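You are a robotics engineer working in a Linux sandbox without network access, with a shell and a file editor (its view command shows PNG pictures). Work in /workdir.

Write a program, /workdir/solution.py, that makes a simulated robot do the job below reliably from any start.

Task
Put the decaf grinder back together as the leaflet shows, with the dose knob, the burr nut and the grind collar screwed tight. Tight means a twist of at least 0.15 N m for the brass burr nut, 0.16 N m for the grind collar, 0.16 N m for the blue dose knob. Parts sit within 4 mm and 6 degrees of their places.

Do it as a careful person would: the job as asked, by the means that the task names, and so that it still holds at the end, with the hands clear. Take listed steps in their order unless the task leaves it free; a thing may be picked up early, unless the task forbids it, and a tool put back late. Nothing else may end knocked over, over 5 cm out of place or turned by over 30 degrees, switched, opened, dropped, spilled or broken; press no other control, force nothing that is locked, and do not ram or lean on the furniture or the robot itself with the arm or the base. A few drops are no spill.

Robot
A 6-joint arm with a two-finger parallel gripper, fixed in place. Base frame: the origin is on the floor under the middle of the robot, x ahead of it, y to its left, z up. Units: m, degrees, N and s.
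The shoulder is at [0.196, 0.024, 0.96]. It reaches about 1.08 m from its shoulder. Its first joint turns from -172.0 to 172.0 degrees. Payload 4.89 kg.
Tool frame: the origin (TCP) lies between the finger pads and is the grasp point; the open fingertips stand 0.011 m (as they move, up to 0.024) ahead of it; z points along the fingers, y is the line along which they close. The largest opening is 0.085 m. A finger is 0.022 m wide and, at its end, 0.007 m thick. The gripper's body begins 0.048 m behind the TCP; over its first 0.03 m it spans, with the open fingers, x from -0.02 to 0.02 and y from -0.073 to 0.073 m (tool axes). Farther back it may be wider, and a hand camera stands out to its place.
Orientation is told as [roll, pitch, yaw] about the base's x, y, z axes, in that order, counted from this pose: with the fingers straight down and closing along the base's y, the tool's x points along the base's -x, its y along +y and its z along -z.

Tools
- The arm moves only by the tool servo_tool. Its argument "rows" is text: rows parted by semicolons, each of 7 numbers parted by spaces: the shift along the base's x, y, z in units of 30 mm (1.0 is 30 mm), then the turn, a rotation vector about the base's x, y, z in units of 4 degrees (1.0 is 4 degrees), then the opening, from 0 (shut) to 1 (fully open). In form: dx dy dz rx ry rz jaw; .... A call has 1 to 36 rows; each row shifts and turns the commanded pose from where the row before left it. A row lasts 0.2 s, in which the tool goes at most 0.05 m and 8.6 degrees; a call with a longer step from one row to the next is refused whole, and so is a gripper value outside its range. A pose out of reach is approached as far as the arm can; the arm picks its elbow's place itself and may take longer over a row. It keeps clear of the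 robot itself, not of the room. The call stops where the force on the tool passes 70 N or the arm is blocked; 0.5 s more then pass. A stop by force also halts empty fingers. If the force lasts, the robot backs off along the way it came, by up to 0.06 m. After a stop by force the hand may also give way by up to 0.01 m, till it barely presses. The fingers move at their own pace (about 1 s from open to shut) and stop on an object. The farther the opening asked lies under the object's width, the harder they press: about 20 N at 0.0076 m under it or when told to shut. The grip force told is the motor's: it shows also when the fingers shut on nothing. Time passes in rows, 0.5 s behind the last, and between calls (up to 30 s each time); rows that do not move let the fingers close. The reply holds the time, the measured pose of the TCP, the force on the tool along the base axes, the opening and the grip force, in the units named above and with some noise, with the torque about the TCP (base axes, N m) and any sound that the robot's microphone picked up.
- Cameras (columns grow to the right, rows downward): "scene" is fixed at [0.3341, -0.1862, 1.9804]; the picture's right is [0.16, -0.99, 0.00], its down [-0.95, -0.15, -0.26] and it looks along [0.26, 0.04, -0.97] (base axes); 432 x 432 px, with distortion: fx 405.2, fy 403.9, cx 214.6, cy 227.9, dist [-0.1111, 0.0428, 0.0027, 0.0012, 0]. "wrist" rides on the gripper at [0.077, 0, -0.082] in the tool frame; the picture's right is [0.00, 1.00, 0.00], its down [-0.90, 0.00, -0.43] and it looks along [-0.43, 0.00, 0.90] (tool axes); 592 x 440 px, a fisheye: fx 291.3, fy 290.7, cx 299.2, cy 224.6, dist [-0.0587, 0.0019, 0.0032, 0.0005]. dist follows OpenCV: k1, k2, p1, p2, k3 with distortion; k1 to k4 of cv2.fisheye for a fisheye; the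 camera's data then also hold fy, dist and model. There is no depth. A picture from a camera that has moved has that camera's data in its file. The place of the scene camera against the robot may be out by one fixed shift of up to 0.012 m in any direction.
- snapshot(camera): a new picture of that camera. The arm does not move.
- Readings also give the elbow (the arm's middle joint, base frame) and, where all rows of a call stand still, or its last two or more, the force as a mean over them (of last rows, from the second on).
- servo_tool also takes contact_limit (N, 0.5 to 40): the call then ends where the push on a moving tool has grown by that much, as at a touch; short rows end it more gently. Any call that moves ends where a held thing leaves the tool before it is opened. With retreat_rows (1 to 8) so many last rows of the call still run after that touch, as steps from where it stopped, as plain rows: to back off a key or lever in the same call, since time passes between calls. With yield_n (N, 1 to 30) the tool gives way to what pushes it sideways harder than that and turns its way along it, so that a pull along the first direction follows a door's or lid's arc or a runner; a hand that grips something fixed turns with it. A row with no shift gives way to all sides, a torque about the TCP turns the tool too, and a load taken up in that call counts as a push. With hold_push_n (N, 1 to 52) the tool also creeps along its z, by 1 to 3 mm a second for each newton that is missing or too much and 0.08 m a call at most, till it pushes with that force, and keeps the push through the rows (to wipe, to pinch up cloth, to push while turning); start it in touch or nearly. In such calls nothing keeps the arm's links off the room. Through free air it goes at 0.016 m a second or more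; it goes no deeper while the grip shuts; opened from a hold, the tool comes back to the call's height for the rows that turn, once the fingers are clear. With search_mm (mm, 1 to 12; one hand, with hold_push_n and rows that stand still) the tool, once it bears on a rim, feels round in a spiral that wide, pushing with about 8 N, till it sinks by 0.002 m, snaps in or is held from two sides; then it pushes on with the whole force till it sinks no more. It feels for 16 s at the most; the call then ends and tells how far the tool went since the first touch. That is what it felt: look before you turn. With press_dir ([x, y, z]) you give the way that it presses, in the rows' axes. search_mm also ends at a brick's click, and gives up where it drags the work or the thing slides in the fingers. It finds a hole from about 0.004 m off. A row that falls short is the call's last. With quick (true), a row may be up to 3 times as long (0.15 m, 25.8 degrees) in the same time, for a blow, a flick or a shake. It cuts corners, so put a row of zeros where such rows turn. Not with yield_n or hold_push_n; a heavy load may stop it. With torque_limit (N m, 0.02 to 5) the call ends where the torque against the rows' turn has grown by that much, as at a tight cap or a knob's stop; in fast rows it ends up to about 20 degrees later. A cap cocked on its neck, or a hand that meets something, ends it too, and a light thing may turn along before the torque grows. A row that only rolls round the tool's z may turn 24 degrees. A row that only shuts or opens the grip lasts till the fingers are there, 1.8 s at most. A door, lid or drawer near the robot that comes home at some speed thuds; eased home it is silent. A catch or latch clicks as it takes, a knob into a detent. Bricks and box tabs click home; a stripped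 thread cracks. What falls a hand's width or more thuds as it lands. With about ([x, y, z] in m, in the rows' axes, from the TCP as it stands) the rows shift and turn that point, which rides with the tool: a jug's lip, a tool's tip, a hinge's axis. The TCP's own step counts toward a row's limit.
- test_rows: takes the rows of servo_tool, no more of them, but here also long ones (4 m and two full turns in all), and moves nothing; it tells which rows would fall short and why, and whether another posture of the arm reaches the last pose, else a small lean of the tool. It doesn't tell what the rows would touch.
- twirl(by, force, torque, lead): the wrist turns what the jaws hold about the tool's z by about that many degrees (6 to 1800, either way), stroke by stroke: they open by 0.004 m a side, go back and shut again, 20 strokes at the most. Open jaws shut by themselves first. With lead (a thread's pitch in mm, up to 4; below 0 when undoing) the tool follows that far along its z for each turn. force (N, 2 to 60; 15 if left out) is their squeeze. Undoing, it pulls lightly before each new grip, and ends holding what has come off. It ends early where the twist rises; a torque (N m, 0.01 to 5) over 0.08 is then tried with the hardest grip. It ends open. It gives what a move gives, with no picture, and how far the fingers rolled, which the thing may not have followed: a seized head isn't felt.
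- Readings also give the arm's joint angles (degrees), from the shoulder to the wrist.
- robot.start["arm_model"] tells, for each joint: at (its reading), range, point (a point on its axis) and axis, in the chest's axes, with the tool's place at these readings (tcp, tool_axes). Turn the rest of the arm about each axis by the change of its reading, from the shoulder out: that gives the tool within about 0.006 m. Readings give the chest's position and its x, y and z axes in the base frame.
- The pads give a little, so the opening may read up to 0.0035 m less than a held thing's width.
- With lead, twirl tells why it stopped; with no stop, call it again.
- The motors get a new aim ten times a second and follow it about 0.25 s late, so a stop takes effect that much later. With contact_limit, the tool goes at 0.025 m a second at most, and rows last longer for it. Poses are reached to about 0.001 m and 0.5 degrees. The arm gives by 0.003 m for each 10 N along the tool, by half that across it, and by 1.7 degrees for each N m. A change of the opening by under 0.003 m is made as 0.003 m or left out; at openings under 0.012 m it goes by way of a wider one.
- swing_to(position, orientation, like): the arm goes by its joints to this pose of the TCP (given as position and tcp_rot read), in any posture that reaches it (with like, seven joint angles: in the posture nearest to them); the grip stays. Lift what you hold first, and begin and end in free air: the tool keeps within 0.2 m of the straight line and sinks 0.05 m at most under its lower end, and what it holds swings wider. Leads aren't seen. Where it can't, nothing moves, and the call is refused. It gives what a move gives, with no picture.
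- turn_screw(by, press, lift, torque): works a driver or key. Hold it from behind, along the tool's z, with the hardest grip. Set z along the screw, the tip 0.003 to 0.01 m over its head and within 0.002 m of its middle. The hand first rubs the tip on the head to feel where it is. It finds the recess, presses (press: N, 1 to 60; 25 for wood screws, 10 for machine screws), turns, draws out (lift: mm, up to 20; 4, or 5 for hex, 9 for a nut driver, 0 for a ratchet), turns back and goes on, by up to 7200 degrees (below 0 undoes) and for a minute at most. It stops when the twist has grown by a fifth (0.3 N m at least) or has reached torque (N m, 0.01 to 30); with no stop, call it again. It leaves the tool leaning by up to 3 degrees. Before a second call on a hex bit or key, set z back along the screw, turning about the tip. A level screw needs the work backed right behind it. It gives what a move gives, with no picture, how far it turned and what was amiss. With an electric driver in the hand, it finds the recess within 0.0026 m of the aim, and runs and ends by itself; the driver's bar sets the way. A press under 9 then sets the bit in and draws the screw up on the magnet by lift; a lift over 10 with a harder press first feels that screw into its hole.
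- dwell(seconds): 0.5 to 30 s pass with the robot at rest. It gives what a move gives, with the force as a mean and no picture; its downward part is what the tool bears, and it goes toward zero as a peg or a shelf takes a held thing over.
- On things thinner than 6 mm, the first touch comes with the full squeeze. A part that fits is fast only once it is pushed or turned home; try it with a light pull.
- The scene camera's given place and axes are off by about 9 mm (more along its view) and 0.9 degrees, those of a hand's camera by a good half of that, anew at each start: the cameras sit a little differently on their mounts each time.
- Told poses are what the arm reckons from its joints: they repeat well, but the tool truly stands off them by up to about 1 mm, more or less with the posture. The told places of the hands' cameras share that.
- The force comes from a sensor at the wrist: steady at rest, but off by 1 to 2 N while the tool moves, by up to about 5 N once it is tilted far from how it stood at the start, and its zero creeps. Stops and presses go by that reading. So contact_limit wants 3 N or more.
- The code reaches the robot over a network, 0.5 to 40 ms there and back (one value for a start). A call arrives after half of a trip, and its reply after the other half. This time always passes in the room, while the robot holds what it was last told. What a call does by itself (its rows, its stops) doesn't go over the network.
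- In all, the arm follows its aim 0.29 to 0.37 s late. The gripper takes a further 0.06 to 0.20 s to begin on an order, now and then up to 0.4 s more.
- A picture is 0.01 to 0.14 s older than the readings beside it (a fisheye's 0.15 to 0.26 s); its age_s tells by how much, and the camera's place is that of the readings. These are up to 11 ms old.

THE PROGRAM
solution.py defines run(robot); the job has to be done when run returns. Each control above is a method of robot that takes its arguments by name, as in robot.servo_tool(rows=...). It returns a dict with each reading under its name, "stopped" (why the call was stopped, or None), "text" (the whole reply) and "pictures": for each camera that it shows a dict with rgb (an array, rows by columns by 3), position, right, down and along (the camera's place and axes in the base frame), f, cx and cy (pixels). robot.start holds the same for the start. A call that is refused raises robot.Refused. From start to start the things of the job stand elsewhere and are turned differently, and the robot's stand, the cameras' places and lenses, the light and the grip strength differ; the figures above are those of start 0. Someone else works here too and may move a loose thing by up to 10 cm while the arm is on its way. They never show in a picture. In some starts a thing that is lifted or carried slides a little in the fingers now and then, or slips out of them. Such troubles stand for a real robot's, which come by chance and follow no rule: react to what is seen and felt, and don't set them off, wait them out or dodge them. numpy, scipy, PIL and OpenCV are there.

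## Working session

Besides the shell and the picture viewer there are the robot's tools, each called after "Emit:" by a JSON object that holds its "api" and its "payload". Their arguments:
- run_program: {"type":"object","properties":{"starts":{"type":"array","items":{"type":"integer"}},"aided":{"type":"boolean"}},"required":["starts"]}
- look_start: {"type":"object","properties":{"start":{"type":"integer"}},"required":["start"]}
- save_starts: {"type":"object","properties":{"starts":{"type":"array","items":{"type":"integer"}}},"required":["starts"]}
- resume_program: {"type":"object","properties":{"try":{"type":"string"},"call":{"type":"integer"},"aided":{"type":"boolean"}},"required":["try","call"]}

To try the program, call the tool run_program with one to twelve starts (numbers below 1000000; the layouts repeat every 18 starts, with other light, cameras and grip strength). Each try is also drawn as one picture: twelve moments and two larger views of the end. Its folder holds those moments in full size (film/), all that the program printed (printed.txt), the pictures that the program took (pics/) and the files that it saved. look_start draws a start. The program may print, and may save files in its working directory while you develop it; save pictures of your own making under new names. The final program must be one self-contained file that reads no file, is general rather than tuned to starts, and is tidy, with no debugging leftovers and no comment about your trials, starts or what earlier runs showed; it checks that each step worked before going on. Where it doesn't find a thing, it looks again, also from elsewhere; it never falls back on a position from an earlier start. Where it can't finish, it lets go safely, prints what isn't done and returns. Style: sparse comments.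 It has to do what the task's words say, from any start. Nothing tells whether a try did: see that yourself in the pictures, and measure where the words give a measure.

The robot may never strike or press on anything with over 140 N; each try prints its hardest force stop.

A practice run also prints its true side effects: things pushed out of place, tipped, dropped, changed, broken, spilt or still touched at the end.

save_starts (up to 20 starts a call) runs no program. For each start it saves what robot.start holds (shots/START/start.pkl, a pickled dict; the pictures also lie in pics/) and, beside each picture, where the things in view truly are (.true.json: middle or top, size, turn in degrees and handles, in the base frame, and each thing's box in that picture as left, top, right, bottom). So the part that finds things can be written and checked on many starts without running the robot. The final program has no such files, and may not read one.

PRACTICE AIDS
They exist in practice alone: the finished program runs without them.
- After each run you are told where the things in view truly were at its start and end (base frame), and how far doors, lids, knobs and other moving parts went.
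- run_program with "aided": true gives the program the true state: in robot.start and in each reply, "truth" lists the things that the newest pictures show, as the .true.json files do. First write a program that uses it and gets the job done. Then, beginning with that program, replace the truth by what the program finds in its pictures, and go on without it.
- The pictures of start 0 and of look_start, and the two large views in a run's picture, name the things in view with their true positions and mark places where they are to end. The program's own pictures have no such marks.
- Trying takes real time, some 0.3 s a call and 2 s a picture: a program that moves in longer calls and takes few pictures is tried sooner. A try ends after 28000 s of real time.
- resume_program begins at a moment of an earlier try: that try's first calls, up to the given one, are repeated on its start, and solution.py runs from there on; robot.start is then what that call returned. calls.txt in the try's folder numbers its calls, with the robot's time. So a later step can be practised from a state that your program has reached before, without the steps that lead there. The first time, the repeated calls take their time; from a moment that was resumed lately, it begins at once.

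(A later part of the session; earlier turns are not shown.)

```bash
cd /workdir && sed -n 580,1085p solution.py
```

```text
    targets = []
    for v in views:
        targets += [(v, lambda q, v=v: (v.told * mount(q)).inv() * pose(q), GRINDER.outline, v.free),
                    (v, lambda q, v=v: (v.told * mount(q)).inv() * v.tool, lambda eye, v=v: pad_edges(v.gap), None)]
    spread = [8 * MM, 8 * MM, 5 * MM, 3] + [6 * MM] * 3 + [0.01] * 3
    x, share = fit_edges(targets, np.zeros(10), spread, (16, 14, 12, 10, 8, 6, 4, 3, 2, 1.5, 1.5))
    return pose(x), mount(x), share


TRUST = 0.6


class Sweep:
    """What several views show on level planes over a patch of the table."""
    CELL, LEVEL = 2 * MM, 4 * MM

    def __init__(self, views, frame, xs, ys):
        self.views, self.frame, self.cache = views, frame, {}
        self.x, self.y = (lo + np.arange(math.ceil((hi - lo) / self.CELL / 8) * 8) * self.CELL for lo, hi in (xs, ys))

    def layer(self, level, tone):
        """One plane's map of a tone, or its two maps of edge directions, in 127ths."""
        if (level, tone) not in self.cache:
            size = (len(self.x), len(self.y))
            x, y = np.meshgrid(self.x.reshape(-1, 4).mean(1), self.y.reshape(-1, 4).mean(1))
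            P = self.frame(np.stack([x, y, 0 * x + level * self.LEVEL], -1))
            total = np.zeros((2 if tone else 3,) + size[::-1], np.float32)
            for v in self.views:
                d = v.camera.p - P
                w = ramp(d[..., 2] / np.linalg.norm(d, axis=2), 0.6, 0.95) * (0.3 / np.linalg.norm(d, axis=2)) ** 2
                if w.any():
                    uv = cv2.resize(np.float32(v.project(P)), size)
                    w = cv2.resize(np.float32(w), size) * cv2.remap(v.open, uv, None, cv2.INTER_NEAREST)
                    flat = cv2.remap(v.tone(tone) if tone else v.soft, uv, None, cv2.INTER_LINEAR)
                    for sums, values in zip(total, (1, flat) if tone else (1, *edge_directions(flat))):
                        sums += w * values
            self.cache[level, tone] = [np.pad(np.int8(np.round(127 * k / (total[0] + 0.2))), 70) for k in total[1:]]
        return self.cache[level, tone]

    def gather(self, P, tone, weights):
        total = np.zeros((len(self.y), len(self.x)), np.float32)
        for (i, j, k), w in zip(np.round(P / (self.CELL, self.CELL, self.LEVEL)).astype(int), weights):
            for plane, weight in zip(self.layer(k, tone), w):
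                window = np.float32(plane[70 + j:70 + j + len(self.y), 70 + i:70 + i + len(self.x)])
                cv2.scaleAdd(window, weight / 127, total, total)
        return np.maximum(total / len(P), 0)

    def score(self, shape, pose):
        """How well the shape, posed so, fits at each cell."""
        P, T, skins = shape.from_above(pose.R[2])
        scores = [self.gather(pose(Q), tone, np.ones((len(Q), 1))) for tone, Q in skins.items()]
        if 'coil' not in skins:
            scores.append(self.gather(pose(P), None, -doubled(T @ pose.R.T)))
        return np.prod(scores, axis=0) ** (1 / len(scores))

    def candidates(self, shape, poses, count):
        """The best fits, and the best of those that cannot be the leaflet's print."""
        best, which = np.full((len(self.y), len(self.x)), -1.0), 0
        for k, pose in enumerate(poses):
            score = self.score(shape, pose)
            best, which = np.maximum(best, score), np.where(score > best, k, which)
        rows, cols = np.nonzero(best >= cv2.dilate(best, np.ones((9, 9), np.uint8)))
        order = np.argsort(-best[rows, cols])
        bare = LEAFLET_ROOM.distance(np.c_[self.x[cols], self.y[rows], 0 * rows]) > 1 * MM
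        order = np.union1d(order[:count], order[bare[order]][:count])
        return [(best[j, i], self.frame * poses[which[j, i]].moved(vec(self.x[i], self.y[j])))
                for j, i in zip(rows[order], cols[order])]


def best_views(views, P, count=4):
    def worth(v):
        d = v.camera.p - P.mean(0)
        return ramp(v.shows(P).mean(), 0.2, 0.9) * (ramp(unit(d)[2], 0.45, 0.9) + 0.01) / norm(d)

    ranked = sorted(views, key=worth, reverse=True)[:count]
    return [v for v in ranked if worth(v) > 0.05 * worth(ranked[0])]


def likeness(shape, pose, views, trust=0.0):
    """How well a shape's edges and colours show at a pose, up to 1; trust is the share that edges alone earn."""
    edges, rims, tones = [], [], []
    for v in views:
        eye = pose.inv()(v.camera.p)
        P, T = shape.outline(eye)
        uv, across = across_edges(lambda Q: v.project(pose(Q)), P, T)
        shown = sample(v.open, uv, cv2.INTER_NEAREST) > 0
        cover = v.paint(shape.solids, pose)
        rim = sample(cover, uv + 2 * across, cv2.INTER_NEAREST) != sample(cover, uv - 2 * across, cv2.INTER_NEAREST)
        strength = (sample(v.grain, uv) * doubled(across)).sum(1)
        edges.append(strength[shown])
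        rims.append(strength[shown & rim])
        for tone in sorted(set(shape.tones) - {''}):
            Q = thinned(shape.skin[shape.tones == tone], 150)
            uv = v.project(pose(Q[~shape.hides(Q, eye)]))
            tones.append(sample(v.tone(tone), uv)[sample(v.open, uv, cv2.INTER_NEAREST) > 0])

    def mean(lists):
        return float(sum(k.sum() for k in lists) / (sum(map(len, lists)) + 8))

    return (mean(edges) + mean(rims)) / 2 * (min(trust + mean(tones) / 0.45, 1) if tones else 1)


def merit(shape, pose, views):
    """The likeness of a shape of one colour, plus how well it covers just the pixels of that colour around it."""
    both, either = 0.0, 1.0
    for v in views:
        cover = v.paint(shape.solids, pose)
        around = cv2.dilate(cover, np.ones((41, 41), np.uint8)) * v.open > 0
        cover, tone = cover[around], v.tone(max(shape.tones))[around]
        both, either = both + (cover * tone).sum(), either + np.maximum(cover, tone).sum()
    return likeness(shape, pose, views, TRUST) + both / either


def refine(shape, pose, views, reaches=(6, 4, 3, 2, 1.5), rise=0.3 * MM, tip=1e-4):
    """The pose that fits the edges best; rise and tip tell how far its height and its tilt are in doubt."""
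    def place(x):
        return pose.turned(cv2.Rodrigues(np.radians(x[3:]))[0], pose(shape.middle)).moved(x[:3])

    targets = [(v, lambda x, v=v: v.camera.inv() * place(x), shape.outline, v.open) for v in views]
    return place(fit_edges(targets, np.zeros(6), (3 * MM, 3 * MM, rise, tip, tip, 4), reaches)[0])


def sag(shape, pose, view, pivot, axis, keyed):
    """The pose of a held thing that may have slid down, tipped about an axis or, if it is keyed, turned."""
    def place(x):
        return pose.turned(spin(axis, x[1]) @ spin(UP, x[2]), pivot).moved(x[0] * UP)

    target = (view, lambda x: view.camera.inv() * place(x), shape.outline, view.open)
    freedoms = [(0, 0)] + [(3, 0)] * int(shape.radius > 22 * MM) + [(0, 4)] * keyed
    best = (0.3, pose)
    for (tip, turn), z in itertools.product(freedoms, (0, -4, -8)):
        for yaw in {0, -1.5 * turn, 1.5 * turn}:
            x = fit_edges([target], (z * MM, 0, yaw), (4 * MM, tip + 0.001, turn + 0.001), (4, 3, 2, 1.5))[0]
            score = likeness(shape, place(x), [view], TRUST) - 8 * abs(x[0]) - 0.015 * (tip + turn)
            best = max(best, (score, place(x)), key=lambda fit: fit[0])
    return best[1]


def match_outline(shape, poses, views, reach=6 * MM, rises=(0,)):
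    """The best of the poses, shifted so that the shape covers what looks like a coil; and how well it does."""
    steps = np.arange(-reach, reach, reach / 20)
    shifts = np.stack(np.meshgrid(steps, steps, rises), -1).reshape(-1, 3)
    best = (-1.0, None)
    for pose in poses:
        scores = []
        for v in views:
            middle = pose(shape.middle)
            half = int(1.6 * shape.radius * v.focal[0] / norm(middle - v.camera.p)) + 3
            centre, uv = v.project(middle), v.project(middle + shifts)
            fine = np.zeros((8 * half + 4,) * 2, np.uint8)
            hull = cv2.convexHull(np.int32(np.round((v.project(pose(shape.corners)) - centre + half) * 4 + 1.5)))
            cv2.polylines(cv2.fillConvexPoly(fine, hull, 255), [hull], True, 255, 7)
            cover = cv2.resize(np.float32(fine), None, fx=0.25, fy=0.25, interpolation=cv2.INTER_AREA)
            slack = int(abs(uv - centre).max()) + 2
            patch = cv2.getRectSubPix(v.tone('coil') * v.open, (2 * (half + slack) + 1,) * 2, tuple(centre))
            match = cv2.matchTemplate(patch, cv2.GaussianBlur(cover, (0, 0), 1.8), cv2.TM_CCOEFF_NORMED)
            scores.append(sample(match, uv - centre + slack, cv2.INTER_CUBIC))
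        score = np.mean(scores, axis=0)
        if score.max() > best[0]:
            best = (float(score.max()), pose.moved(shifts[score.argmax()]))
    return best


SUPPORTS = {'board': ('pin', 'spring'), 'stand': ('hopper',)}
BY_SIZE = (('board', 'pan', 'ring', 'doser lid', 'burr', 'carrier', 'collar', 'hopper', 'hopper lid', 'star'),
           ('stand', 'sweeper', 'knob', 'nut', 'pin', 'guard'), ('spring',))
# Room that the hand keeps out of, but that is not looked for in pictures.
BACKGROUND = ('leaflet', 'plate', 'wall')
BOARD_TOP = 8 * MM
TABLE = np.array([(-0.29, 0.39), (-0.59, 0.59)])
FAINT, PLAUSIBLE, SURE = 0.18, 0.38, 0.5


def kind_of(name):
    return name.rstrip(' 123')


def resting(shape, R):
    """A shape's pose with the orientation R, on the table and over the origin."""
    return Pose(-(R @ shape.middle) * (1, 1, 0) - (shape.corners @ R.T)[:, 2].min() * UP, R)


def ways_to_rest(kind, tilt):
    """The poses in which a thing rests on the table at a tilt."""
    shape = SHAPES[kind]
    period = PERIODS.get(kind, 1) if tilt == 0 else 180 if kind in REVERSIBLE else 360
    step = min(math.degrees(4.5 * MM / shape.radius), 15) * (2 if tilt and shape.radius > 30 * MM else 1)
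    return [resting(shape, spin(UP, yaw) @ spin((0, 1, 0), tilt)) for yaw in np.arange(0, period, step)]


@functools.cache
def ways_to_lean(kind):
    """Poses at all the tilts in which a thing may be left after a fall."""
    shape = SHAPES[kind]
    step = 30 if shape.radius < 20 * MM else 10 if kind in ('ring', 'doser lid', 'hopper lid', 'collar') else 15
    most = {'pan': 30, 'pin': 180, 'sweeper': 180, 'guard': 120, 'hopper': 120}.get(kind, 90)
    turns = [spin(UP, yaw) @ spin((0, 1, 0), tilt) @ spin(UP, roll)
             for tilt in range(0, most + 1, step) for roll in range(0, PERIODS.get(kind, 1), step)
             for yaw in np.linspace(0, 360, int(360 / step * math.sin(math.radians(tilt))) + 1, endpoint=False)]
    return [resting(shape, R) for R in turns]


def footprint(points):
    return cv2.convexHull(np.float32(points[:, :2]))


def inside(outline, p):
    """How far a point lies inside a footprint."""
    return cv2.pointPolygonTest(outline, tuple(p[:2]), True)


class Thing:
    """A thing at a pose. It is perched if it rests on more than the table, the board or the stand."""

    def __init__(self, kind, pose, loose=True, perched=False, score=0.0):
        self.kind, self.shape, self.pose = kind, SHAPES[kind], pose
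        self.loose, self.perched, self.score = loose, perched, score

    @property
    def centre(self):
        return self.pose(self.shape.middle)

    @property
    def corners(self):
        return self.pose(self.shape.corners)

    @property
    def bottom(self):
        return self.corners[:, 2].min()

    @property
    def stable_tilt(self):
        return min((0, *TILTS.get(self.kind, ())), key=lambda tilt: abs(tilt - self.pose.tilt))

    @property
    def askew(self):
        return abs(self.stable_tilt - self.pose.tilt)

    def like(self, pose):
        """The one among the thing's equivalent poses that is nearest to a given pose."""
        own = self.reversed().pose if self.kind in REVERSIBLE and self.pose.axis @ pose.axis < 0 else self.pose
        roll = heading(own.R.T @ pose.R[:, 0])
        return own * Pose(R=spin(UP, roll - wrap(roll, PERIODS.get(self.kind, 1))))

    def reversed(self):
        return Thing(self.kind, self.pose.turned(spin(self.pose.R[:, 1], 180), self.centre), self.loose, self.perched)

    def variants(self):
        """The thing, turned in the ways that look much alike from afar."""
        pose, poses = self.pose, []
        if self.kind == 'sweeper':
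            rolls = [spin(pose.R[:, 1], angle) for angle in range(0, 360, 45)]
            poses = [pose.turned(R, pivot) for R in rolls[1:] for pivot in (pose.p, self.centre)]
            poses += [pose.turned(spin(pose.axis, a) @ R, self.centre) for R in rolls[::4] for a in (-24, -12, 12, 24)]
        elif self.kind in ('knob', 'nut'):
            ways = ways_to_rest(self.kind, 0) + ways_to_rest(self.kind, 90)
            poses = [way.moved(self.centre - way(self.shape.middle)) for way in ways]
        return [Thing(self.kind, k, perched=self.perched) for k in poses]

    def levelled(self):
        """The pose, tipped to the nearest tilt at which the thing rests on a level top."""
        hinge = toward(heading(self.pose.axis) + 90)
        return self.pose.turned(spin(hinge, self.stable_tilt - self.pose.tilt), self.centre)

    def distance(self, P):
        return self.shape.distance((P - self.pose.p) @ self.pose.R)

    def gap_to(self, other):
        return other.distance(self.pose(thinned(self.shape.skin, 1500))).min()

    def clashes(self, other):
        """Whether the two take up the same room, by more than a rough find explains."""
        if self.kind in SUPPORTS.get(other.kind, ()) or other.kind in SUPPORTS.get(self.kind, ()):
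            return False
        pairs = [(self, other), (other, self)][:1 + other.loose]
        if other.loose and not any(k.perched or k.pose.tilt > 20 or k.kind == 'board' for k in (self, other)):
            return any(inside(footprint(a.corners), b.centre) > -0.6 * inside(footprint(b.corners), b.centre)
                       for a, b in pairs)
        return any(a.gap_to(b) < -4.5 * MM for a, b in pairs) or norm(self.centre - other.centre) < 10 * MM


class Scene:
    """Where the things stand, as far as is known."""

    def __init__(self, grinder):
        self.frame, self.table = grinder, grinder.p[2]
        self.things = {kind: Thing(kind, grinder, loose=False) for kind in ('grinder', *BACKGROUND)}
        self.phantoms, self.last_seen = [], {}
        x, y = np.meshgrid(np.arange(-0.26, 0.14, 0.02), np.arange(-0.58, 0.58, 0.02))
        self.tabletop = grinder(np.c_[x.ravel(), y.ravel(), 0 * x.ravel()])

    def forget(self, name):
        """Takes a thing off the map, and returns it."""
        self.last_seen[name] = self.things[name].centre
        return self.things.pop(name)

    def follow(self, grinder):
        """Moves the grinder on the map, with all that is fitted to it."""
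        for name, thing in self.things.items():
            if not thing.loose and name not in ('leaflet', 'wall'):
                thing.pose = grinder * self.frame.inv() * thing.pose
        self.frame = grinder

    def distances(self, points, radii, skip=(), within=0.025):
        """How far some balls are from each of the things that they come near."""
        found = {}
        for name, thing in self.things.items():
            near = np.linalg.norm(points - thing.centre, axis=1) - radii < thing.shape.radius + within
            if name not in skip and near.any():
                found[name] = min(within, (thing.distance(points[near]) - radii[near]).min())
        return found

    def hidden(self, thing, eye):
        """The share of a thing that the others hide from an eye."""
        P = thinned(thing.corners, 30)
        rays = P[:, None] + np.linspace(0.03, 0.9, 30)[:, None] * (eye - P)[:, None]
        blocked = [(other.distance(rays) < -1 * MM).any(1) for other in self.things.values()
                   if other is not thing and other.kind not in BACKGROUND and not other.shape.clear]
        return np.any(blocked, axis=0).mean()

    def neighbours(self, name, within):
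        """The loose parts around a thing, the nearest first."""
        gaps = {other: self.things[name].gap_to(thing) for other, thing in self.things.items()
                if thing.loose and other != name and other not in SUPPORTS}
        return sorted((other for other in gaps if gaps[other] < within), key=gaps.get)

    def patch_around(self, p):
        return np.clip(self.frame.inv()(p)[:2, None] + (-0.2, 0.2), TABLE[:, :1], TABLE[:, 1:])

    def floors(self, thing):
        """The heights of the table, the board or the stand that a thing may rest on where it is."""
        board = self.things.get('board')
        within = inside(footprint(board.corners), thing.centre) if board and thing.kind not in SUPPORTS else -1
        rises = [0] * (within < 4 * MM) + [BOARD_TOP] * (within > -4 * MM)
        return self.table + np.array(rises + [5 * MM] * (thing.kind == 'hopper' and thing.pose.tilt < 10))

    def mask(self, view, skip=(), level=None, edges=True):
        """Closes the parts of a picture that show known things; with a level, just their edges and what is higher."""
        covered = np.zeros_like(view.free)
        for name, thing in self.things.items():
            if name not in skip and name not in BACKGROUND:
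                solids = [k for k in thing.shape.solids[name in SUPPORTS:]
                          if level is None or thing.pose(k.hull)[:, 2].max() > level + 15 * MM]
                view.paint(solids, thing.pose, covered, level or 0.0)
                if edges and len(solids) < len(thing.shape.solids):
                    view.draw(thing.shape, thing.pose, covered)
        if edges:
            view.draw(TABLE_TOP, self.frame, covered)
        view.open = view.free * (1 - cv2.dilate(covered, np.ones((3, 3), np.uint8)))

    def unmask(self, view, name, thing=None, edges=False):
        """Closes the parts of a picture where other things may hide this one."""
        thing = thing or self.things[name]
        raised = thing.perched or thing.bottom > self.table + 14 * MM
        self.mask(view, [name], thing.corners[:, 2].max() if raised else None, edges)

    def examine(self, thing, views, trust=0.0):
        """The thing as it fits the views best near its pose, with a score for how well it shows."""
        views = best_views(views, thinned(thing.corners, 60))
        if not views:
            return Thing(thing.kind, thing.pose, perched=thing.perched)
        if thing.kind == 'spring':
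            return self.fit_spring(thing, views)
        if thing.kind == 'pin' and abs(thing.pose.tilt - 90) < 45:
            return self.fit_fallen_pin(thing, views, trust)
        return self.fit(thing, views, trust)

    def reconsider(self, thing, views):
        """The thing, turned another way if that fits some close pictures of it clearly better."""
        while 0.1 < thing.score < 0.78 and thing.variants():
            fits = [thing] + [self.examine(other, views, TRUST) for other in thing.variants()]
            merits = [merit(fit.shape, fit.pose, views) - 0.04 * fit.perched for fit in fits]
            if max(merits) < merits[0] + 0.05:
                break
            thing = fits[np.argmax(merits)]
        return thing

    def fit(self, thing, views, trust):
        kind, shape, fits = thing.kind, thing.shape, []
        if thing.perched:
            thing = Thing(kind, refine(shape, thing.pose, views, (8, 6, 4, 3, 2, 1.5), 4 * MM, 6))
            thing = thing.reversed() if kind in REVERSIBLE and thing.pose.tilt > 90 else thing
            fits = [(thing.pose, True, -0.05)]
            thing = Thing(kind, thing.levelled()) if thing.askew < 12 else None
            if thing:
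                fits.append((refine(shape, thing.pose, views, rise=4 * MM), True, -0.025))
        for rise in self.floors(thing) - thing.bottom if thing else ():
            if abs(rise) < 5 * MM or not fits:
                fits.append((refine(shape, lifted(thing.pose, rise), views), False, 0))
        best = max((Thing(kind, pose, perched=perched, score=likeness(shape, pose, views, trust) + handicap)
                    for pose, perched, handicap in fits), key=lambda fit: fit.score)
        if kind not in PERIODS and best.pose.tilt < 0.5:
            best.pose = Pose(best.pose.p, self.frame.R)
        return best

    def fit_fallen_pin(self, thing, views, trust):
        """The head fits either way round, so the way counts in which the thin shank shows and has room."""
        def worth(fit):
            shank = fit.pose(PIN_SHANK.skin)
            overlap = max(0.0, -self.things['plate'].distance(shank).min())
            return likeness(PIN_SHANK, fit.pose, views) + fit.score / 2 - 100 * overlap

        flipped = thing.pose.turned(spin(thing.pose.R[:, 1], 180), thing.pose(PIN_HEAD))
        return max((self.fit(Thing('pin', pose, perched=thing.perched), views, trust)
                    for pose in (thing.pose, flipped)), key=worth)

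    def fit_spring(self, thing, views):
        fits, ways = [], ways_to_rest('spring', 0) + ways_to_rest('spring', 90)
        floors = [(z, False) for z in self.floors(thing) if abs(z - thing.bottom) < 10 * MM]
        for z, perched in floors + [(thing.bottom, True)] * thing.perched:
            poses = [Pose((*thing.centre[:2], z), self.frame.R) * way for way in ways]
            score, pose = match_outline(thing.shape, poses, views, rises=np.arange(-6, 7, 2) * MM if perched else (0,))
            fits.append(Thing('spring', pose, perched=perched, score=score - 0.02 * perched))
        return max(fits, key=lambda fit: fit.score)

    def rate(self, thing, view):
        """How well one picture shows a thing at its pose."""
        if thing.kind == 'spring':
            return match_outline(thing.shape, [thing.pose], [view], reach=2 * MM)[0]
        return likeness(thing.shape, thing.pose, [view], TRUST)

    def has_strayed(self, name, views):
        """Whether some pictures show the place of a thing without it."""
        thing = self.things[name]
        for view in views:
            self.unmask(view, name)
        views = [view for view in views if view.shows(thinned(thing.corners, 100)).mean() > 0.7
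                 and unit(view.camera.p - thing.centre)[2] > 0.7]
        return bool(views) and self.examine(thing, views, TRUST).score < 0.2

    def find(self, names, views, patch=TABLE, least=PLAUSIBLE):
        """Looks for things that rest on a patch of the table; the large ones first, to mask them."""
        for kinds in BY_SIZE:
            for count in (3, 8):
                wanted = [name for name in names if kind_of(name) in kinds and name not in self.things]
                if wanted:
                    for view in views:
                        self.mask(view, edges='spring' not in kinds)
                    sweep, found = Sweep(views, self.frame, *patch), []
                    for kind in sorted(set(map(kind_of, wanted))):
                        rises = (0, BOARD_TOP) if kind in SUPPORTS['board'] else (0,)
                        for tilts in [(0, 90)] if kind == 'spring' else [(tilt,) for tilt in (0, *TILTS.get(kind, ()))]:
                            poses = [lifted(k, z) for tilt in tilts for k in ways_to_rest(kind, tilt) for z in rises]
                            found += self.propose(kind, sweep, poses, count + 3 * (kind == 'spring'), perched=False)
                    self.admit(wanted, found, least)

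    def propose(self, kind, sweep, poses, count, perched):
        for rough, pose in sweep.candidates(SHAPES[kind], poses, count):
            thing = self.examine(Thing(kind, pose, perched=perched), sweep.views)
            shown = max(view.shows(thinned(thing.corners, 100)).mean() for view in sweep.views)
            thing.score = (thing.score * rough - 0.04 if kind == 'spring' else thing.score) * ramp(shown, 0.1, 0.6)
            yield thing

    def storeys(self, patch, margin):
        """The heights over a patch of the table on which something may lie, each with the patch that it spans."""
        found = {(0, 0, 0): patch}
        for name, thing in self.things.items():
            for solid in thing.shape.solids if name not in BACKGROUND else ():
                P = self.frame.inv()(thing.pose(solid.hull))
                span = np.clip(np.c_[P.min(0) - margin, P.max(0) + margin][:2], patch[:, :1], patch[:, 1:])
                if np.ptp(P[:, :2], axis=0).min() > 15 * MM and np.ptp(span, axis=1).min() > margin:
                    found.setdefault((round(P[:, 2].max() / 0.008) * 0.008, *np.round(P.mean(0)[:2] / 0.05)), span)
        return [(key[0], span) for key, span in found.items()]

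    def find_perched(self, name, views, patch):
        """Looks for a thing at any tilt, on the table or on other things; keeps an earlier find if it is better."""
        kind, last = kind_of(name), self.things.pop(name, None)
        found, shape = [last] * bool(last), SHAPES[kind]
        poses = [k for tilt in (0, 90) for k in ways_to_rest(kind, tilt)] if kind == 'spring' else ways_to_lean(kind)
        for height, span in self.storeys(patch, 0.5 * shape.radius):
            for view in views:
                self.mask(view, level=self.table + height + min(shape.height, 20 * MM), edges=kind != 'spring')
            hanging = [lifted(k, height - k.p[2]) for k in poses if k.tilt < 50 and 8 * MM < k.p[2] < height]
            found += self.propose(kind, Sweep(views, self.frame, *span), [lifted(k, height) for k in poses] + hanging,
                                  2 if height else 5, perched=True)
        self.admit([name], found, PLAUSIBLE)

    def find_lost(self, name, views, patch, last_resort):
        """The likeliest find for a thing that may have fallen and pushed others about, or None."""
        strays = {other: self.forget(other) for other, thing in list(self.things.items())
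                  if thing.loose and thing.kind != 'spring' and self.has_strayed(other, views)}
        self.find([name, *strays], views, patch)
        if name not in self.things or self.things[name].score < SURE and kind_of(name) != 'spring':
            self.find_perched(name, views, patch)
        if last_resort:
            self.find([name], views, patch, FAINT)
        self.things.update({other: k for other, k in strays.items() if other not in self.things and self.possible(k)})
        return self.things.pop(name, None)

    def admit(self, names, found, least):
        """Takes the best of some finds, as far as they can be real, for the things of these names."""
        for thing in sorted(found, key=lambda thing: -thing.score):
            name = next((n for n in names if kind_of(n) == thing.kind and n not in self.things), None)
            if name and thing.score > least and self.possible(thing):
                self.things[name] = thing

    def possible(self, thing):
        """Whether a find is borne by something, takes no other thing's room, and is no known lookalike."""
        others = [other for name, other in self.things.items() if name not in BACKGROUND]
        steady = thing.kind in PERIODS or thing.askew < 12
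        borne = steady and abs(thing.bottom - self.table) < 6 * MM or min(map(thing.gap_to, others)) < 8 * MM
        lookalikes = [k.centre for k in self.phantoms if k.kind == thing.kind]
        if thing.kind == 'spring' and 'carrier' in self.things:
            lookalikes += [self.things['carrier'].pose(ear + 22 * MM * UP) for ear in POSTS]
        refuted = any(norm(p - thing.centre) < 12 * MM for p in lookalikes)
        return borne and not refuted and not any(map(thing.clashes, others))
```

```bash
cd /workdir && cat src/50_arm.py src/58_grip.py
```

```text
SHOULDER = vec(0.06, 0, 0.96)
TWIST_RANGE = 168


class Posture:
    """How the arm stands, elbow up, for a pose of the tool."""
    UPPER, FORE = 0.425, 0.392

    def __init__(self, tool):
        self.wrist, self.axis = tool.p - 0.242 * tool.axis, tool.axis
        out = (self.wrist - SHOULDER) * (1, 1, 0)
        self.bearing = heading(out) - math.degrees(math.asin(0.134 / max(norm(out), 0.134)))
        self.ahead, self.side = toward(self.bearing), toward(self.bearing + 90)
        back = unit(np.cross(self.side, tool.axis))
        self.knuckle = self.wrist + 0.1 * back
        self.span = math.hypot((self.knuckle - SHOULDER) @ self.ahead, self.knuckle[2] - SHOULDER[2])
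        self.twist = math.degrees(math.atan2(np.cross(tool.R[:, 0], back) @ tool.axis, back @ tool.R[:, 0]))
        off_the_body = 0.15 + max(0.0, 1.0 - self.knuckle[2]) + max(0.0, abs(self.bearing) - 85) * 3 * MM
        self.in_reach = off_the_body < self.span < self.UPPER + self.FORE - 0.008
        self.sound = self.in_reach and abs(self.twist) < TWIST_RANGE and abs(self.side @ tool.axis) < 0.9

    def balls(self):
        """Centres and radii of balls that cover the forearm and the wrist."""
        end = self.knuckle - 0.127 * self.side
        cosine = (self.UPPER ** 2 + self.span ** 2 - self.FORE ** 2) / (2 * self.UPPER * self.span)
        rise = math.asin((end[2] - SHOULDER[2]) / self.span) + math.acos(np.clip(cosine, -1, 1))
        elbow = SHOULDER + self.UPPER * (math.cos(rise) * self.ahead + math.sin(rise) * UP)
        centres = [*np.linspace(elbow, end, 8), (end + self.knuckle) / 2, self.knuckle, self.wrist,
                   self.wrist + 0.06 * self.axis]
        return np.array(centres), np.array([48] * 7 + [60, 50, 62, 60, 46]) * MM


def within_reach(pose):
    """The pose, drawn toward the shoulder until the arm reaches it."""
    for _ in range(100):
        posture = Posture(pose)
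        if posture.in_reach:
            break
        pose = pose.moved(posture.ahead * math.copysign(5 * MM, 0.5 - posture.span))
    return pose


def split_turn(R):
    """A tool orientation as the rotation vector that tips it and the yaw before that."""
    tip = unit(np.cross(-UP, R[:, 2])) * math.radians(angle_between(-UP, R[:, 2]))
    return tip, heading((cv2.Rodrigues(-tip)[0] @ R @ FINGERS_DOWN)[:, 0])


def blend(a, b):
    """The degrees of turn from pose a to b within the wrist's range, and the tool's axes at any share of it."""
    tips, yaws = [], []
    for pose in (a, b):
        (tip, yaw), posture = split_turn(pose.R), Posture(pose)
        tips.append(tip)
        yaws.append(posture.bearing + posture.twist + wrap(yaw - posture.bearing - posture.twist))
    swing = math.degrees(norm(tips[1] - tips[0])) + abs(yaws[1] - yaws[0])
    return swing, lambda t: (cv2.Rodrigues(tips[0] + t * (tips[1] - tips[0]))[0]
                             @ tool_axes(yaws[0] + t * (yaws[1] - yaws[0])))


def between(a, b, step=0.048, turn=8.0):
    """Poses that lead straight from a to b."""
    swing, axes = blend(a, b)
    n = max(1, math.ceil(norm(b.p - a.p) / step), math.ceil(swing / turn))
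    return [Pose(a.p + t * (b.p - a.p), axes(t)) for t in np.arange(1, n + 1) / n]


def backed(tool, distance):
    return tool.moved(-distance * tool.axis)


def lifted(pose, height):
    return pose.moved(height * UP)
class Hold:
    """Where a part is gripped, in mm: a point between the pads, the height that the fingertips come down to, the width,
    and the radius of the wall for a pinch of the wall. A rough hold only serves to move a part elsewhere."""

    def __init__(self, anchor, tips, width, wall=0.0, rough=False):
        self.anchor, self.depth = vec(*anchor) * MM, (anchor[2] - tips) * MM
        self.width, self.wall, self.rough = width * MM, wall * MM, rough
        self.free = self.width + 8 * MM
        self.least = 0.4 * self.width if rough else max(self.width - 4 * MM, self.width / 2)
        self.most = self.width + (7 if wall else 4) * MM


HOLDS = {
    'pan': Hold((-57, 0, 16), 9, 22),
    'star': Hold((0, 0, 20), 14.5, 22),
    'sweeper': Hold((0, 0, 10), 5, 22),
    'knob': Hold((0, 0, 7), 3, 25),
    'ring': Hold((0, 0, 52), 42, 3, wall=45.5),
    'doser lid': Hold((0, 0, 21), 13.5, 20),
    'burr': Hold((0, 0, 20), 14.5, 22),
    'nut': Hold((0, 0, 7), 3, 20),
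    'spring': Hold((0, 0, 8), 4, 11),
    'carrier': Hold((0, 0, 44), 33, 41),
    'collar': Hold((0, 0, 50), 41.5, 54),
    'pin': Hold((0, 0, 37), 30, 14),
    'hopper': Hold((0, 0, 90), 80, 3, wall=53.3),
    'guard': Hold((0, 0, 50), 40, 12),
    'hopper lid': Hold((0, 0, 21), 13.5, 20),
}
# The heights on their axes about which parts that have fallen over can be gripped from any side.
ROUGH_HOLDS = {'sweeper': (8,), 'knob': (6,), 'nut': (6,), 'spring': (8,), 'pin': (34, 22, 10), 'hopper': (20,),
               'guard': (10,)}
SWEEPER_ENDS = Hold((0, 0, 1.3), -10, 72.4, rough=True)
PAD_HALF = 11 * MM
LEANS = (0, 15, -15, 22, 30, -30, 45, -45, -52, 60, -60)
RAKE_LEANS = (30, -30, 45, -45, 60, -60)
OFFSETS = ((0, 0), (5, 0), (-5, 0), (0, 5), (8, 0), (-8, 0))


class Load(Thing):
    """A thing in the fingers; its pose is in the tool frame."""

    def __init__(self, name, pose, hold):
        super().__init__(kind_of(name), pose)
        self.name, self.hold = name, hold


class Grip:
    """A way to take a thing: the tool's pose, the load that it makes, and how wide the fingers open for it."""

    def __init__(self, tool, load, opening, cost):
        self.tool, self.load, self.opening, self.cost = tool, load, opening, cost
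        self.strain = None

    def resembles(self, other):
        cosines = abs((self.tool.R * other.tool.R).sum(0))
        return norm(self.tool.p - other.tool.p) < 20 * MM and cosines.min() > 0.93


def closing_lines(thing):
    """The thing's hold, with each direction along which the fingers may close on it and the pose to go by."""
    for twin in [thing] + [thing.reversed()] * (thing.kind in REVERSIBLE and thing.pose.tilt > 30):
        pose = twin.pose
        level = pose.R[:, 1] if thing.kind == 'pan' or pose.tilt < 1 else unit(np.cross(UP, pose.axis))
        for roll in range(0, 360, 180 if thing.kind == 'pan' else 15):
            across, y = (spin(pose.axis, angle) @ level for angle in (roll, wrap(roll, 180)))
            if thing.kind not in PERIODS:
                pose = Pose(pose.p, np.c_[np.cross(y, pose.axis), y, pose.axis])
            if abs(across[2]) < 0.6 and pose.tilt < UPSIDE_DOWN:
                yield HOLDS[thing.kind], across, pose


def rough_lines(thing):
    """Like closing_lines, for holds as wide as a fallen thing is in each level direction."""
    if thing.kind == 'sweeper' and thing.pose.tilt > 45 and abs(thing.pose.R[2, 1]) < 0.6:
        yield from ((SWEEPER_ENDS, side * thing.pose.R[:, 1], thing.pose) for side in (1, -1))
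    for height in ROUGH_HOLDS.get(thing.kind, ()) if thing.pose.tilt > 20 else ():
        around = thing.pose(thing.shape.skin) - thing.pose(height * MM * UP)
        for yaw in range(0, 360, 15):
            x, y, z = (around @ spin(UP, yaw)).T
            ends = y[(abs(x) < PAD_HALF) & (z < 20 * MM)]
            if abs(ends.min() + ends.max()) < 6 * MM and np.ptp(ends) < 65 * MM:
                yield Hold((0, 0, height), height - 4, np.ptp(ends) / MM, rough=True), toward(yaw + 90), thing.pose


def grips(name, thing, lines, leans=LEANS, offsets=OFFSETS):
    """The grips on a thing where it rests, along some closing lines."""
    floor, deeper = thing.bottom + 1.5 * MM, 6 * MM * (abs(thing.pose.tilt - 90) < 20)
    for (hold, across, pose), lean in itertools.product(lines, leans):
        down = unit(across * across[2] - UP)
        ahead, sign, tip = np.cross(down, across), math.copysign(1, lean), tip_reach(hold.width)
        R = spin(across, -lean) @ np.c_[-ahead, across, down]
        slant = 90 if hold.rough else angle_between(R[:, 2], -pose.axis)
        cost = (abs(lean) + slant * (3 if hold.wall else 1)) / 8 + 15 * abs(across[2])
        cost += (23 + 100 * hold.width) * hold.rough
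        contact = np.linspace(-1, 1, 11)[:, None] * (hold.depth + 1 * MM) * pose.axis
        for side, (slide, rise) in itertools.product((-1, 1) if hold.wall else (0,), offsets):
            anchor = pose(hold.anchor) + side * hold.wall * across
            room = anchor[2] - floor - abs(across[2]) * (hold.width / 2 + 14 * MM) - tip_advance(hold.width)
            depth = min(hold.depth + deeper, room / -down[2]) - rise * MM
            corner = anchor + depth * down + ahead * (slide * MM - sign * PAD_HALF * math.cos(math.radians(2 * lean)))
            tool = Pose(corner - R @ vec(sign * PAD_HALF, 0, tip), R)
            x, _, z = ((anchor + contact - tool.p) @ R).T
            if depth > 1.5 * MM and np.mean((abs(x) < PAD_HALF) & (z < tip)) > 0.4:
                load = Load(name, tool.inv() * pose, hold)
                for play, extra in ((14, 0), (7, 4)):
                    opening = min(hold.width + play * MM, FULL_GAP)
                    yield Grip(tool, load, opening, cost + extra + (abs(slide) + rise) * 0.8)


def touches(thing):
    """The ways in which an edge of the shut fingertips can bear on a thing; best behind it, if it can roll."""
    around, ideal = thing.pose(thing.shape.skin) - thing.centre, 0.3 if thing.pose.tilt < 5 else 1.4
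    for yaw, lean, share in itertools.product(range(0, 360, 15), RAKE_LEANS, (-0.6, 0, 0.4, 0.7, 1, 1.4)):
        x, y, z = (around @ spin(UP, yaw)).T
        x, z, slope = x[abs(y) < 7 * MM], z[abs(y) < 7 * MM], math.tan(math.radians(abs(lean)))
        ahead, R = min(share * x.max(), x.max() + 3 * MM), tool_axes(yaw + 180 * (lean < 0), lean)
        height = (z - np.maximum((x - ahead) * slope, (ahead - x) / slope)).max()
        edge = thing.centre + ahead * toward(yaw) + height * UP
        tool = Pose(edge - R @ vec(math.copysign(PAD_HALF, lean), 0, tip_reach(0)), R)
        yield Grip(tool, None, 0.0, abs(lean) / 8 + 20 * abs(share - ideal))
```

Emit:
{"api": "run_program", "payload": {"starts": [144,145,146,147,148,149,150,151,152,153]}}

```text
start 144: the program ran to its end; ended at 1089 s after 365 calls; force stops 0; side effects: none; picture: runs/033_start144/film.png
truly, at the start (base frame, m): grounds pan middle [0.502, -0.411, 0.753], turned -2.0 degrees; dosing star middle [0.613, -0.283, 0.753], turned -106.0 degrees; green sweeper middle [0.493, -0.237, 0.748], turned 130.0 degrees; clear doser ring middle [0.617, -0.423, 0.771], turned -84.0 degrees; silver doser lid middle [0.519, -0.56, 0.755], turned -52.0 degrees; lower burr middle [0.658, 0.08, 0.753], turned -67.0 degrees; small spring middle [0.515, 0.294, 0.748], turned 17.0 degrees; upper burr carrier middle [0.778, 0.064, 0.767], turned 78.0 degrees; red stop pin middle [0.47, 0.085, 0.763], turned -45.0 degrees; bean hopper middle [0.856, -0.269, 0.79], turned 113.0 degrees; finger guard middle [0.673, -0.526, 0.77], turned 46.0 degrees; black hopper lid middle [0.823, -0.445, 0.755], turned -113.0 degrees; blue dose knob middle [0.6, 0.29, 0.747], turned -34.0 degrees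; brass burr nut middle [0.708, 0.332, 0.747], turned -49.0 degrees; grind collar middle [0.744, 0.222, 0.769], turned -24.0 degrees; decaf grinder body middle [0.707, -0.102, 0.845], turned -90.0 degrees
truly, at the end (base frame, m): grounds pan middle [0.592, -0.101, 0.771], turned -90.0 degrees; clear doser ring middle [0.6, -0.101, 0.866], turned -53.0 degrees; silver doser lid middle [0.6, -0.1, 0.906], turned -22.0 degrees; bean hopper middle [0.72, -0.1, 1.014], turned 113.0 degrees; black hopper lid middle [0.72, -0.1, 1.073], turned -98.0 degrees; grind collar middle [0.72, -0.1, 0.947], turned -50.0 degrees; decaf grinder body middle [0.707, -0.102, 0.845], turned -90.0 degrees
The grinder is assembled.

start 145: the program ran to its end; ended at 1098 s after 378 calls; force stops 0; side effects: none; picture: runs/033_start145/film.png
truly, at the start (base frame, m): grounds pan middle [0.16, -0.585, 0.753], turned -40.0 degrees; dosing star middle [0.346, -0.602, 0.753], turned -141.0 degrees; green sweeper middle [0.269, -0.673, 0.748], turned 78.0 degrees; clear doser ring middle [0.266, -0.909, 0.771], turned -54.0 degrees; silver doser lid middle [0.054, -0.747, 0.755], turned -75.0 degrees; lower burr middle [0.657, -0.151, 0.753], turned -40.0 degrees; upper burr carrier middle [0.659, -0.412, 0.767], turned -47.0 degrees; red stop pin middle [0.611, -0.219, 0.771], turned -13.0 degrees; bean hopper middle [0.441, -0.669, 0.795], turned -134.0 degrees; finger guard middle [0.147, -0.807, 0.77], turned -55.0 degrees; black hopper lid middle [0.447, -0.871, 0.755], turned -115.0 degrees; blue dose knob middle [0.607, -0.338, 0.747], turned 167.0 degrees; brass burr nut middle [0.484, -0.179, 0.747], turned -86.0 degrees; grind collar middle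 [0.803, -0.294, 0.769], turned -59.0 degrees; decaf grinder body middle [0.499, -0.5, 0.845], turned -135.0 degrees
truly, at the end (base frame, m): grounds pan middle [0.419, -0.419, 0.771], turned -135.0 degrees; clear doser ring middle [0.424, -0.424, 0.866], turned -23.0 degrees; silver doser lid middle [0.424, -0.424, 0.906], turned -30.0 degrees; red stop pin middle [0.461, -0.558, 0.913], turned -103.0 degrees; bean hopper middle [0.509, -0.509, 1.014], turned -118.0 degrees; black hopper lid middle [0.508, -0.509, 1.073], turned -99.0 degrees; grind collar middle [0.509, -0.509, 0.947], turned -84.0 degrees; decaf grinder body middle [0.499, -0.5, 0.845], turned -135.0 degrees
spring 1: it is not where it was
The grinder is assembled.

start 146: the program ran to its end; ended at 1237 s after 428 calls; force stops 0; side effects: none; picture: runs/033_start146/film.png
truly, at the start (base frame, m): grounds pan middle [0.611, -0.289, 0.753], turned -86.0 degrees; dosing star middle [0.751, -0.147, 0.753], turned -86.0 degrees; green sweeper middle [0.628, -0.43, 0.748], turned -22.0 degrees; clear doser ring middle [0.759, -0.264, 0.771], turned -75.0 degrees; silver doser lid middle [0.764, -0.411, 0.755], turned -115.0 degrees; lower burr middle [0.75, 0.166, 0.753], turned 129.0 degrees; small spring middle [0.645, 0.187, 0.756], turned -15.0 degrees; upper burr carrier middle [0.877, 0.173, 0.767], turned -58.0 degrees; red stop pin middle [0.568, 0.111, 0.763], turned -9.0 degrees; bean hopper middle [0.927, -0.186, 0.795], turned -75.0 degrees; finger guard middle [0.596, -0.115, 0.77], turned 160.0 degrees; black hopper lid middle [0.946, -0.404, 0.755], turned -66.0 degrees; blue dose knob middle [0.588, 0.067, 0.747], turned 120.0 degrees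; brass burr nut middle [0.693, 0.454, 0.747], turned -118.0 degrees; grind collar middle [0.891, 0.31, 0.769], turned -89.0 degrees; decaf grinder body middle [0.807, -0.002, 0.845], turned -90.0 degrees
truly, at the end (base frame, m): grounds pan middle [0.692, 0.0, 0.771], turned -90.0 degrees; clear doser ring middle [0.701, 0.0, 0.866], turned -59.0 degrees; silver doser lid middle [0.702, 0.0, 0.906], turned -86.0 degrees; bean hopper middle [0.82, 0.0, 1.014], turned -60.0 degrees; black hopper lid middle [0.821, 0.0, 1.073], turned -51.0 degrees; grind collar middle [0.82, 0.0, 0.947], turned -116.0 degrees; decaf grinder body middle [0.807, -0.002, 0.845], turned -90.0 degrees
ring: it does not go down on its seat
burr: it slipped out of the fingers
spring 1: it slipped out of the fingers
The grinder is assembled.

start 147: the program ran to its end; ended at 1039 s after 356 calls; force stops 0; side effects: none; picture: runs/033_start147/film.png
truly, at the start (base frame, m): grounds pan middle [0.587, -0.339, 0.753], turned 0.0 degrees; dosing star middle [0.645, -0.21, 0.753], turned -84.0 degrees; green sweeper middle [0.571, -0.215, 0.748], turned -99.0 degrees; clear doser ring middle [0.815, -0.538, 0.771], turned -104.0 degrees; silver doser lid middle [0.59, -0.487, 0.755], turned 155.0 degrees; lower burr middle [0.517, -0.038, 0.753], turned 22.0 degrees; small spring middle [0.728, 0.211, 0.748], turned -77.0 degrees; upper burr carrier middle [0.848, 0.111, 0.767], turned -73.0 degrees; red stop pin middle [0.549, 0.175, 0.763], turned -114.0 degrees; bean hopper middle [0.814, -0.231, 0.795], turned -86.0 degrees; finger guard middle [0.713, -0.379, 0.77], turned 146.0 degrees; black hopper lid middle [0.946, -0.362, 0.755], turned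 89.0 degrees; blue dose knob middle [0.537, 0.309, 0.747], turned -68.0 degrees; brass burr nut middle [0.724, 0.143, 0.747], turned 21.0 degrees; grind collar middle [0.823, 0.249, 0.769], turned -96.0 degrees; decaf grinder body middle [0.757, -0.052, 0.845], turned -90.0 degrees
truly, at the end (base frame, m): grounds pan middle [0.642, -0.05, 0.771], turned -90.0 degrees; dosing star middle [0.651, -0.05, 0.848], turned -89.0 degrees; clear doser ring middle [0.65, -0.049, 0.866], turned -75.0 degrees; silver doser lid middle [0.649, -0.048, 0.906], turned -175.0 degrees; bean hopper middle [0.77, -0.049, 1.014], turned -71.0 degrees; black hopper lid middle [0.77, -0.049, 1.073], turned 104.0 degrees; grind collar middle [0.77, -0.05, 0.947], turned -107.0 degrees; decaf grinder body middle [0.756, -0.051, 0.845], turned -90.0 degrees
The grinder is assembled.

start 148: the program ran to its end; ended at 1148 s after 379 calls; force stops 0; side effects: none; picture: runs/033_start148/film.png
truly, at the start (base frame, m): grounds pan middle [0.599, -0.353, 0.753], turned -4.0 degrees; dosing star middle [0.742, -0.197, 0.753], turned -84.0 degrees; green sweeper middle [0.594, -0.125, 0.748], turned 111.0 degrees; clear doser ring middle [0.722, -0.316, 0.771], turned -88.0 degrees; silver doser lid middle [0.706, -0.528, 0.755], turned -171.0 degrees; lower burr middle [0.753, 0.116, 0.753], turned -161.0 degrees; upper burr carrier middle [0.88, 0.127, 0.767], turned -63.0 degrees; red stop pin middle [0.686, 0.137, 0.763], turned -96.0 degrees; bean hopper middle [0.957, -0.501, 0.79], turned -1.0 degrees; finger guard middle [0.72, -0.419, 0.77], turned 127.0 degrees; black hopper lid middle [0.904, -0.368, 0.755], turned -91.0 degrees; blue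 dose knob middle [0.591, 0.222, 0.747], turned 172.0 degrees; brass burr nut middle [0.7, 0.336, 0.747], turned -27.0 degrees; grind collar middle [0.851, 0.312, 0.769], turned 138.0 degrees
truly, at the end (base frame, m): grounds pan middle [0.692, -0.049, 0.771], turned -90.0 degrees; clear doser ring middle [0.699, -0.049, 0.866], turned -75.0 degrees; silver doser lid middle [0.699, -0.048, 0.906], turned -138.0 degrees; red stop pin middle [0.82, -0.119, 0.913], turned 172.0 degrees; bean hopper middle [0.82, -0.05, 1.014], turned 34.0 degrees; black hopper lid middle [0.819, -0.05, 1.073], turned -76.0 degrees; grind collar middle [0.82, -0.05, 0.947], turned 111.0 degrees; decaf grinder body middle [0.806, -0.051, 0.845], turned -90.0 degrees
guard: it is not where it was
The grinder is assembled.

start 149: the program ran to its end; ended at 1166 s after 352 calls; force stops 0; side effects: none; picture: runs/033_start149/film.png
truly, at the start (base frame, m): grounds pan middle [0.517, -0.409, 0.753], turned 11.0 degrees; dosing star middle [0.678, -0.276, 0.753], turned -40.0 degrees; green sweeper middle [0.547, -0.298, 0.748], turned -140.0 degrees; clear doser ring middle [0.644, -0.415, 0.771], turned -86.0 degrees; silver doser lid middle [0.623, -0.584, 0.755], turned -56.0 degrees; lower burr middle [0.685, 0.066, 0.753], turned 136.0 degrees; upper burr carrier middle [0.807, 0.055, 0.767], turned -82.0 degrees; red stop pin middle [0.469, -0.157, 0.763], turned 38.0 degrees; bean hopper middle [0.853, -0.27, 0.795], turned -108.0 degrees; finger guard middle [0.776, -0.618, 0.77], turned -170.0 degrees; black hopper lid middle [0.793, -0.418, 0.755], turned -94.0 degrees; blue dose knob middle [0.577, 0.223, 0.747], turned 65.0 degrees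; brass burr nut middle [0.501, 0.237, 0.747], turned -64.0 degrees; grind collar middle [0.777, 0.212, 0.769], turned -91.0 degrees; peg board middle [0.539, 0.099, 0.751], turned -75.0 degrees
truly, at the end (base frame, m): grounds pan middle [0.592, -0.1, 0.771], turned -90.0 degrees; clear doser ring middle [0.6, -0.1, 0.866], turned -56.0 degrees; silver doser lid middle [0.6, -0.1, 0.906], turned -26.0 degrees; black hopper lid middle [0.72, -0.101, 1.073], turned -79.0 degrees; grind collar middle [0.72, -0.1, 0.947], turned -115.0 degrees; decaf grinder body middle [0.707, -0.102, 0.845], turned -90.0 degrees
The grinder is assembled.

start 150: the program ran to its end; ended at 1090 s after 377 calls; force stops 0; side effects: none; picture: runs/033_start150/film.png
truly, at the start (base frame, m): grounds pan middle [0.453, -0.408, 0.753], turned 4.0 degrees; dosing star middle [0.599, -0.191, 0.753], turned -93.0 degrees; green sweeper middle [0.507, -0.266, 0.748], turned -14.0 degrees; clear doser ring middle [0.63, -0.339, 0.771], turned -82.0 degrees; silver doser lid middle [0.592, -0.478, 0.755], turned -48.0 degrees; lower burr middle [0.636, 0.099, 0.753], turned -9.0 degrees; upper burr carrier middle [0.756, 0.103, 0.767], turned -83.0 degrees; red stop pin middle [0.424, -0.203, 0.763], turned 105.0 degrees; bean hopper middle [0.836, -0.18, 0.778], turned 103.0 degrees; finger guard middle [0.78, -0.445, 0.77], turned 178.0 degrees; black hopper lid middle [0.88, -0.347, 0.755], turned -3.0 degrees; blue dose knob middle [0.576, 0.168, 0.747], turned 159.0 degrees; brass burr nut middle [0.763, 0.196, 0.747], turned 75.0 degrees; grind collar middle [0.673, 0.339, 0.769], turned -171.0 degrees
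truly, at the end (base frame, m): grounds pan middle [0.542, -0.05, 0.771], turned -90.0 degrees; clear doser ring middle [0.55, -0.05, 0.866], turned -67.0 degrees; silver doser lid middle [0.55, -0.051, 0.906], turned -18.0 degrees; red stop pin middle [0.67, -0.119, 0.913], turned 75.0 degrees; bean hopper middle [0.67, -0.05, 1.014], turned 95.0 degrees; black hopper lid middle [0.671, -0.05, 1.073], turned 12.0 degrees; grind collar middle [0.67, -0.05, 0.947], turned 159.0 degrees; decaf grinder body middle [0.657, -0.052, 0.845], turned -90.0 degrees
The grinder is assembled.

start 151: the program ran to its end; ended at 1072 s after 362 calls; force stops 0; side effects: none; picture: runs/033_start151/film.png
truly, at the start (base frame, m): grounds pan middle [0.504, -0.186, 0.753], turned -14.0 degrees; dosing star middle [0.648, -0.126, 0.753], turned -101.0 degrees; green sweeper middle [0.489, -0.057, 0.748], turned 61.0 degrees; clear doser ring middle [0.642, -0.252, 0.771], turned -112.0 degrees; silver doser lid middle [0.569, -0.393, 0.755], turned -100.0 degrees; lower burr middle [0.681, 0.217, 0.753], turned -89.0 degrees; small spring middle [0.467, 0.094, 0.748], turned 40.0 degrees; small spring middle [0.451, 0.05, 0.748], turned -29.0 degrees; upper burr carrier middle [0.797, 0.268, 0.767], turned -167.0 degrees; red stop pin middle [0.615, 0.342, 0.763], turned -159.0 degrees; bean hopper middle [0.835, -0.117, 0.795], turned -72.0 degrees; finger guard middle [0.858, -0.386, 0.77], turned -125.0 degrees; black hopper lid middle [0.78, -0.265, 0.755], turned -90.0 degrees; blue dose knob middle [0.479, 0.327, 0.747], turned 2.0 degrees; brass burr nut middle [0.474, 0.219, 0.747], turned -73.0 degrees; grind collar middle [0.722, 0.42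, 0.769], turned 163.0 degrees
truly, at the end (base frame, m): grounds pan middle [0.592, 0.05, 0.771], turned -90.0 degrees; dosing star middle [0.6, 0.05, 0.848], turned -90.0 degrees; clear doser ring middle [0.601, 0.05, 0.866], turned -82.0 degrees; silver doser lid middle [0.6, 0.051, 0.906], turned -55.0 degrees; red stop pin middle [0.72, -0.019, 0.913], turned 96.0 degrees; bean hopper middle [0.721, 0.049, 1.014], turned -59.0 degrees; black hopper lid middle [0.721, 0.05, 1.073], turned -60.0 degrees; grind collar middle [0.72, 0.05, 0.947], turned 147.0 degrees; decaf grinder body middle [0.707, 0.048, 0.845], turned -90.0 degrees
The grinder is assembled.

start 152: the program ran to its end; ended at 1266 s after 384 calls; force stops 0; side effects: none; picture: runs/033_start152/film.png
truly, at the start (base frame, m): grounds pan middle [0.612, -0.306, 0.753], turned -3.0 degrees; dosing star middle [0.704, -0.153, 0.753], turned -67.0 degrees; green sweeper middle [0.59, -0.005, 0.748], turned 46.0 degrees; clear doser ring middle [0.787, -0.303, 0.771], turned -103.0 degrees; silver doser lid middle [0.65, -0.483, 0.755], turned 17.0 degrees; lower burr middle [0.747, 0.134, 0.753], turned -128.0 degrees; upper burr carrier middle [0.876, 0.173, 0.767], turned -65.0 degrees; red stop pin middle [0.647, 0.424, 0.763], turned -105.0 degrees; bean hopper middle [0.933, -0.17, 0.795], turned -115.0 degrees; finger guard middle [0.862, -0.535, 0.77], turned -47.0 degrees; black hopper lid middle [1.055, -0.386, 0.755], turned -104.0 degrees; blue dose knob middle [0.576, 0.062, 0.747], turned -43.0 degrees; brass burr nut middle [0.93, 0.297, 0.747], turned 3.0 degrees; grind collar middle [0.855, 0.424, 0.769], turned -173.0 degrees
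truly, at the end (base frame, m): grounds pan middle [0.692, -0.001, 0.771], turned -90.0 degrees; dosing star middle [0.7, 0.0, 0.848], turned -30.0 degrees; clear doser ring middle [0.701, 0.0, 0.866], turned -87.0 degrees; silver doser lid middle [0.7, 0.0, 0.906], turned 47.0 degrees; red stop pin middle [0.82, -0.069, 0.913], turned 149.0 degrees; bean hopper middle [0.82, -0.001, 1.014], turned -100.0 degrees; black hopper lid middle [0.82, 0.0, 1.073], turned -89.0 degrees; grind collar middle [0.82, 0.0, 0.947], turned 160.0 degrees; decaf grinder body middle [0.807, -0.001, 0.845], turned -90.0 degrees
The grinder is assembled.

start 153: the program ran to its end; ended at 1134 s after 375 calls; force stops 0; side effects: none; picture: runs/033_start153/film.png
truly, at the start (base frame, m): grounds pan middle [0.674, -0.337, 0.753], turned 10.0 degrees; dosing star middle [0.773, -0.196, 0.753], turned -129.0 degrees; green sweeper middle [0.69, -0.195, 0.748], turned -88.0 degrees; clear doser ring middle [0.856, -0.346, 0.771], turned -91.0 degrees; silver doser lid middle [0.719, -0.519, 0.755], turned -165.0 degrees; lower burr middle [0.679, 0.379, 0.753], turned 6.0 degrees; upper burr carrier middle [0.899, 0.137, 0.767], turned 150.0 degrees; red stop pin middle [0.861, 0.222, 0.763], turned 96.0 degrees; bean hopper middle [0.95, -0.221, 0.795], turned -86.0 degrees; finger guard middle [0.854, -0.491, 0.77], turned 45.0 degrees; black hopper lid middle [1.104, -0.228, 0.755], turned 108.0 degrees; blue dose knob middle [0.803, 0.219, 0.747], turned -66.0 degrees; brass burr nut middle [0.659, -0.007, 0.747], turned 136.0 degrees; grind collar middle [0.892, 0.362, 0.769], turned -17.0 degrees
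truly, at the end (base frame, m): grounds pan middle [0.742, -0.05, 0.771], turned -90.0 degrees; clear doser ring middle [0.751, -0.05, 0.866], turned -76.0 degrees; silver doser lid middle [0.751, -0.051, 0.906], turned -133.0 degrees; red stop pin middle [0.87, -0.119, 0.913], turned 6.0 degrees; bean hopper middle [0.871, -0.05, 1.014], turned -71.0 degrees; black hopper lid middle [0.87, -0.051, 1.073], turned 108.0 degrees; grind collar middle [0.87, -0.05, 0.947], turned -47.0 degrees; decaf grinder body middle [0.857, -0.052, 0.845], turned -90.0 degrees
doser lid: it is not where it was
The grinder is assembled.
```

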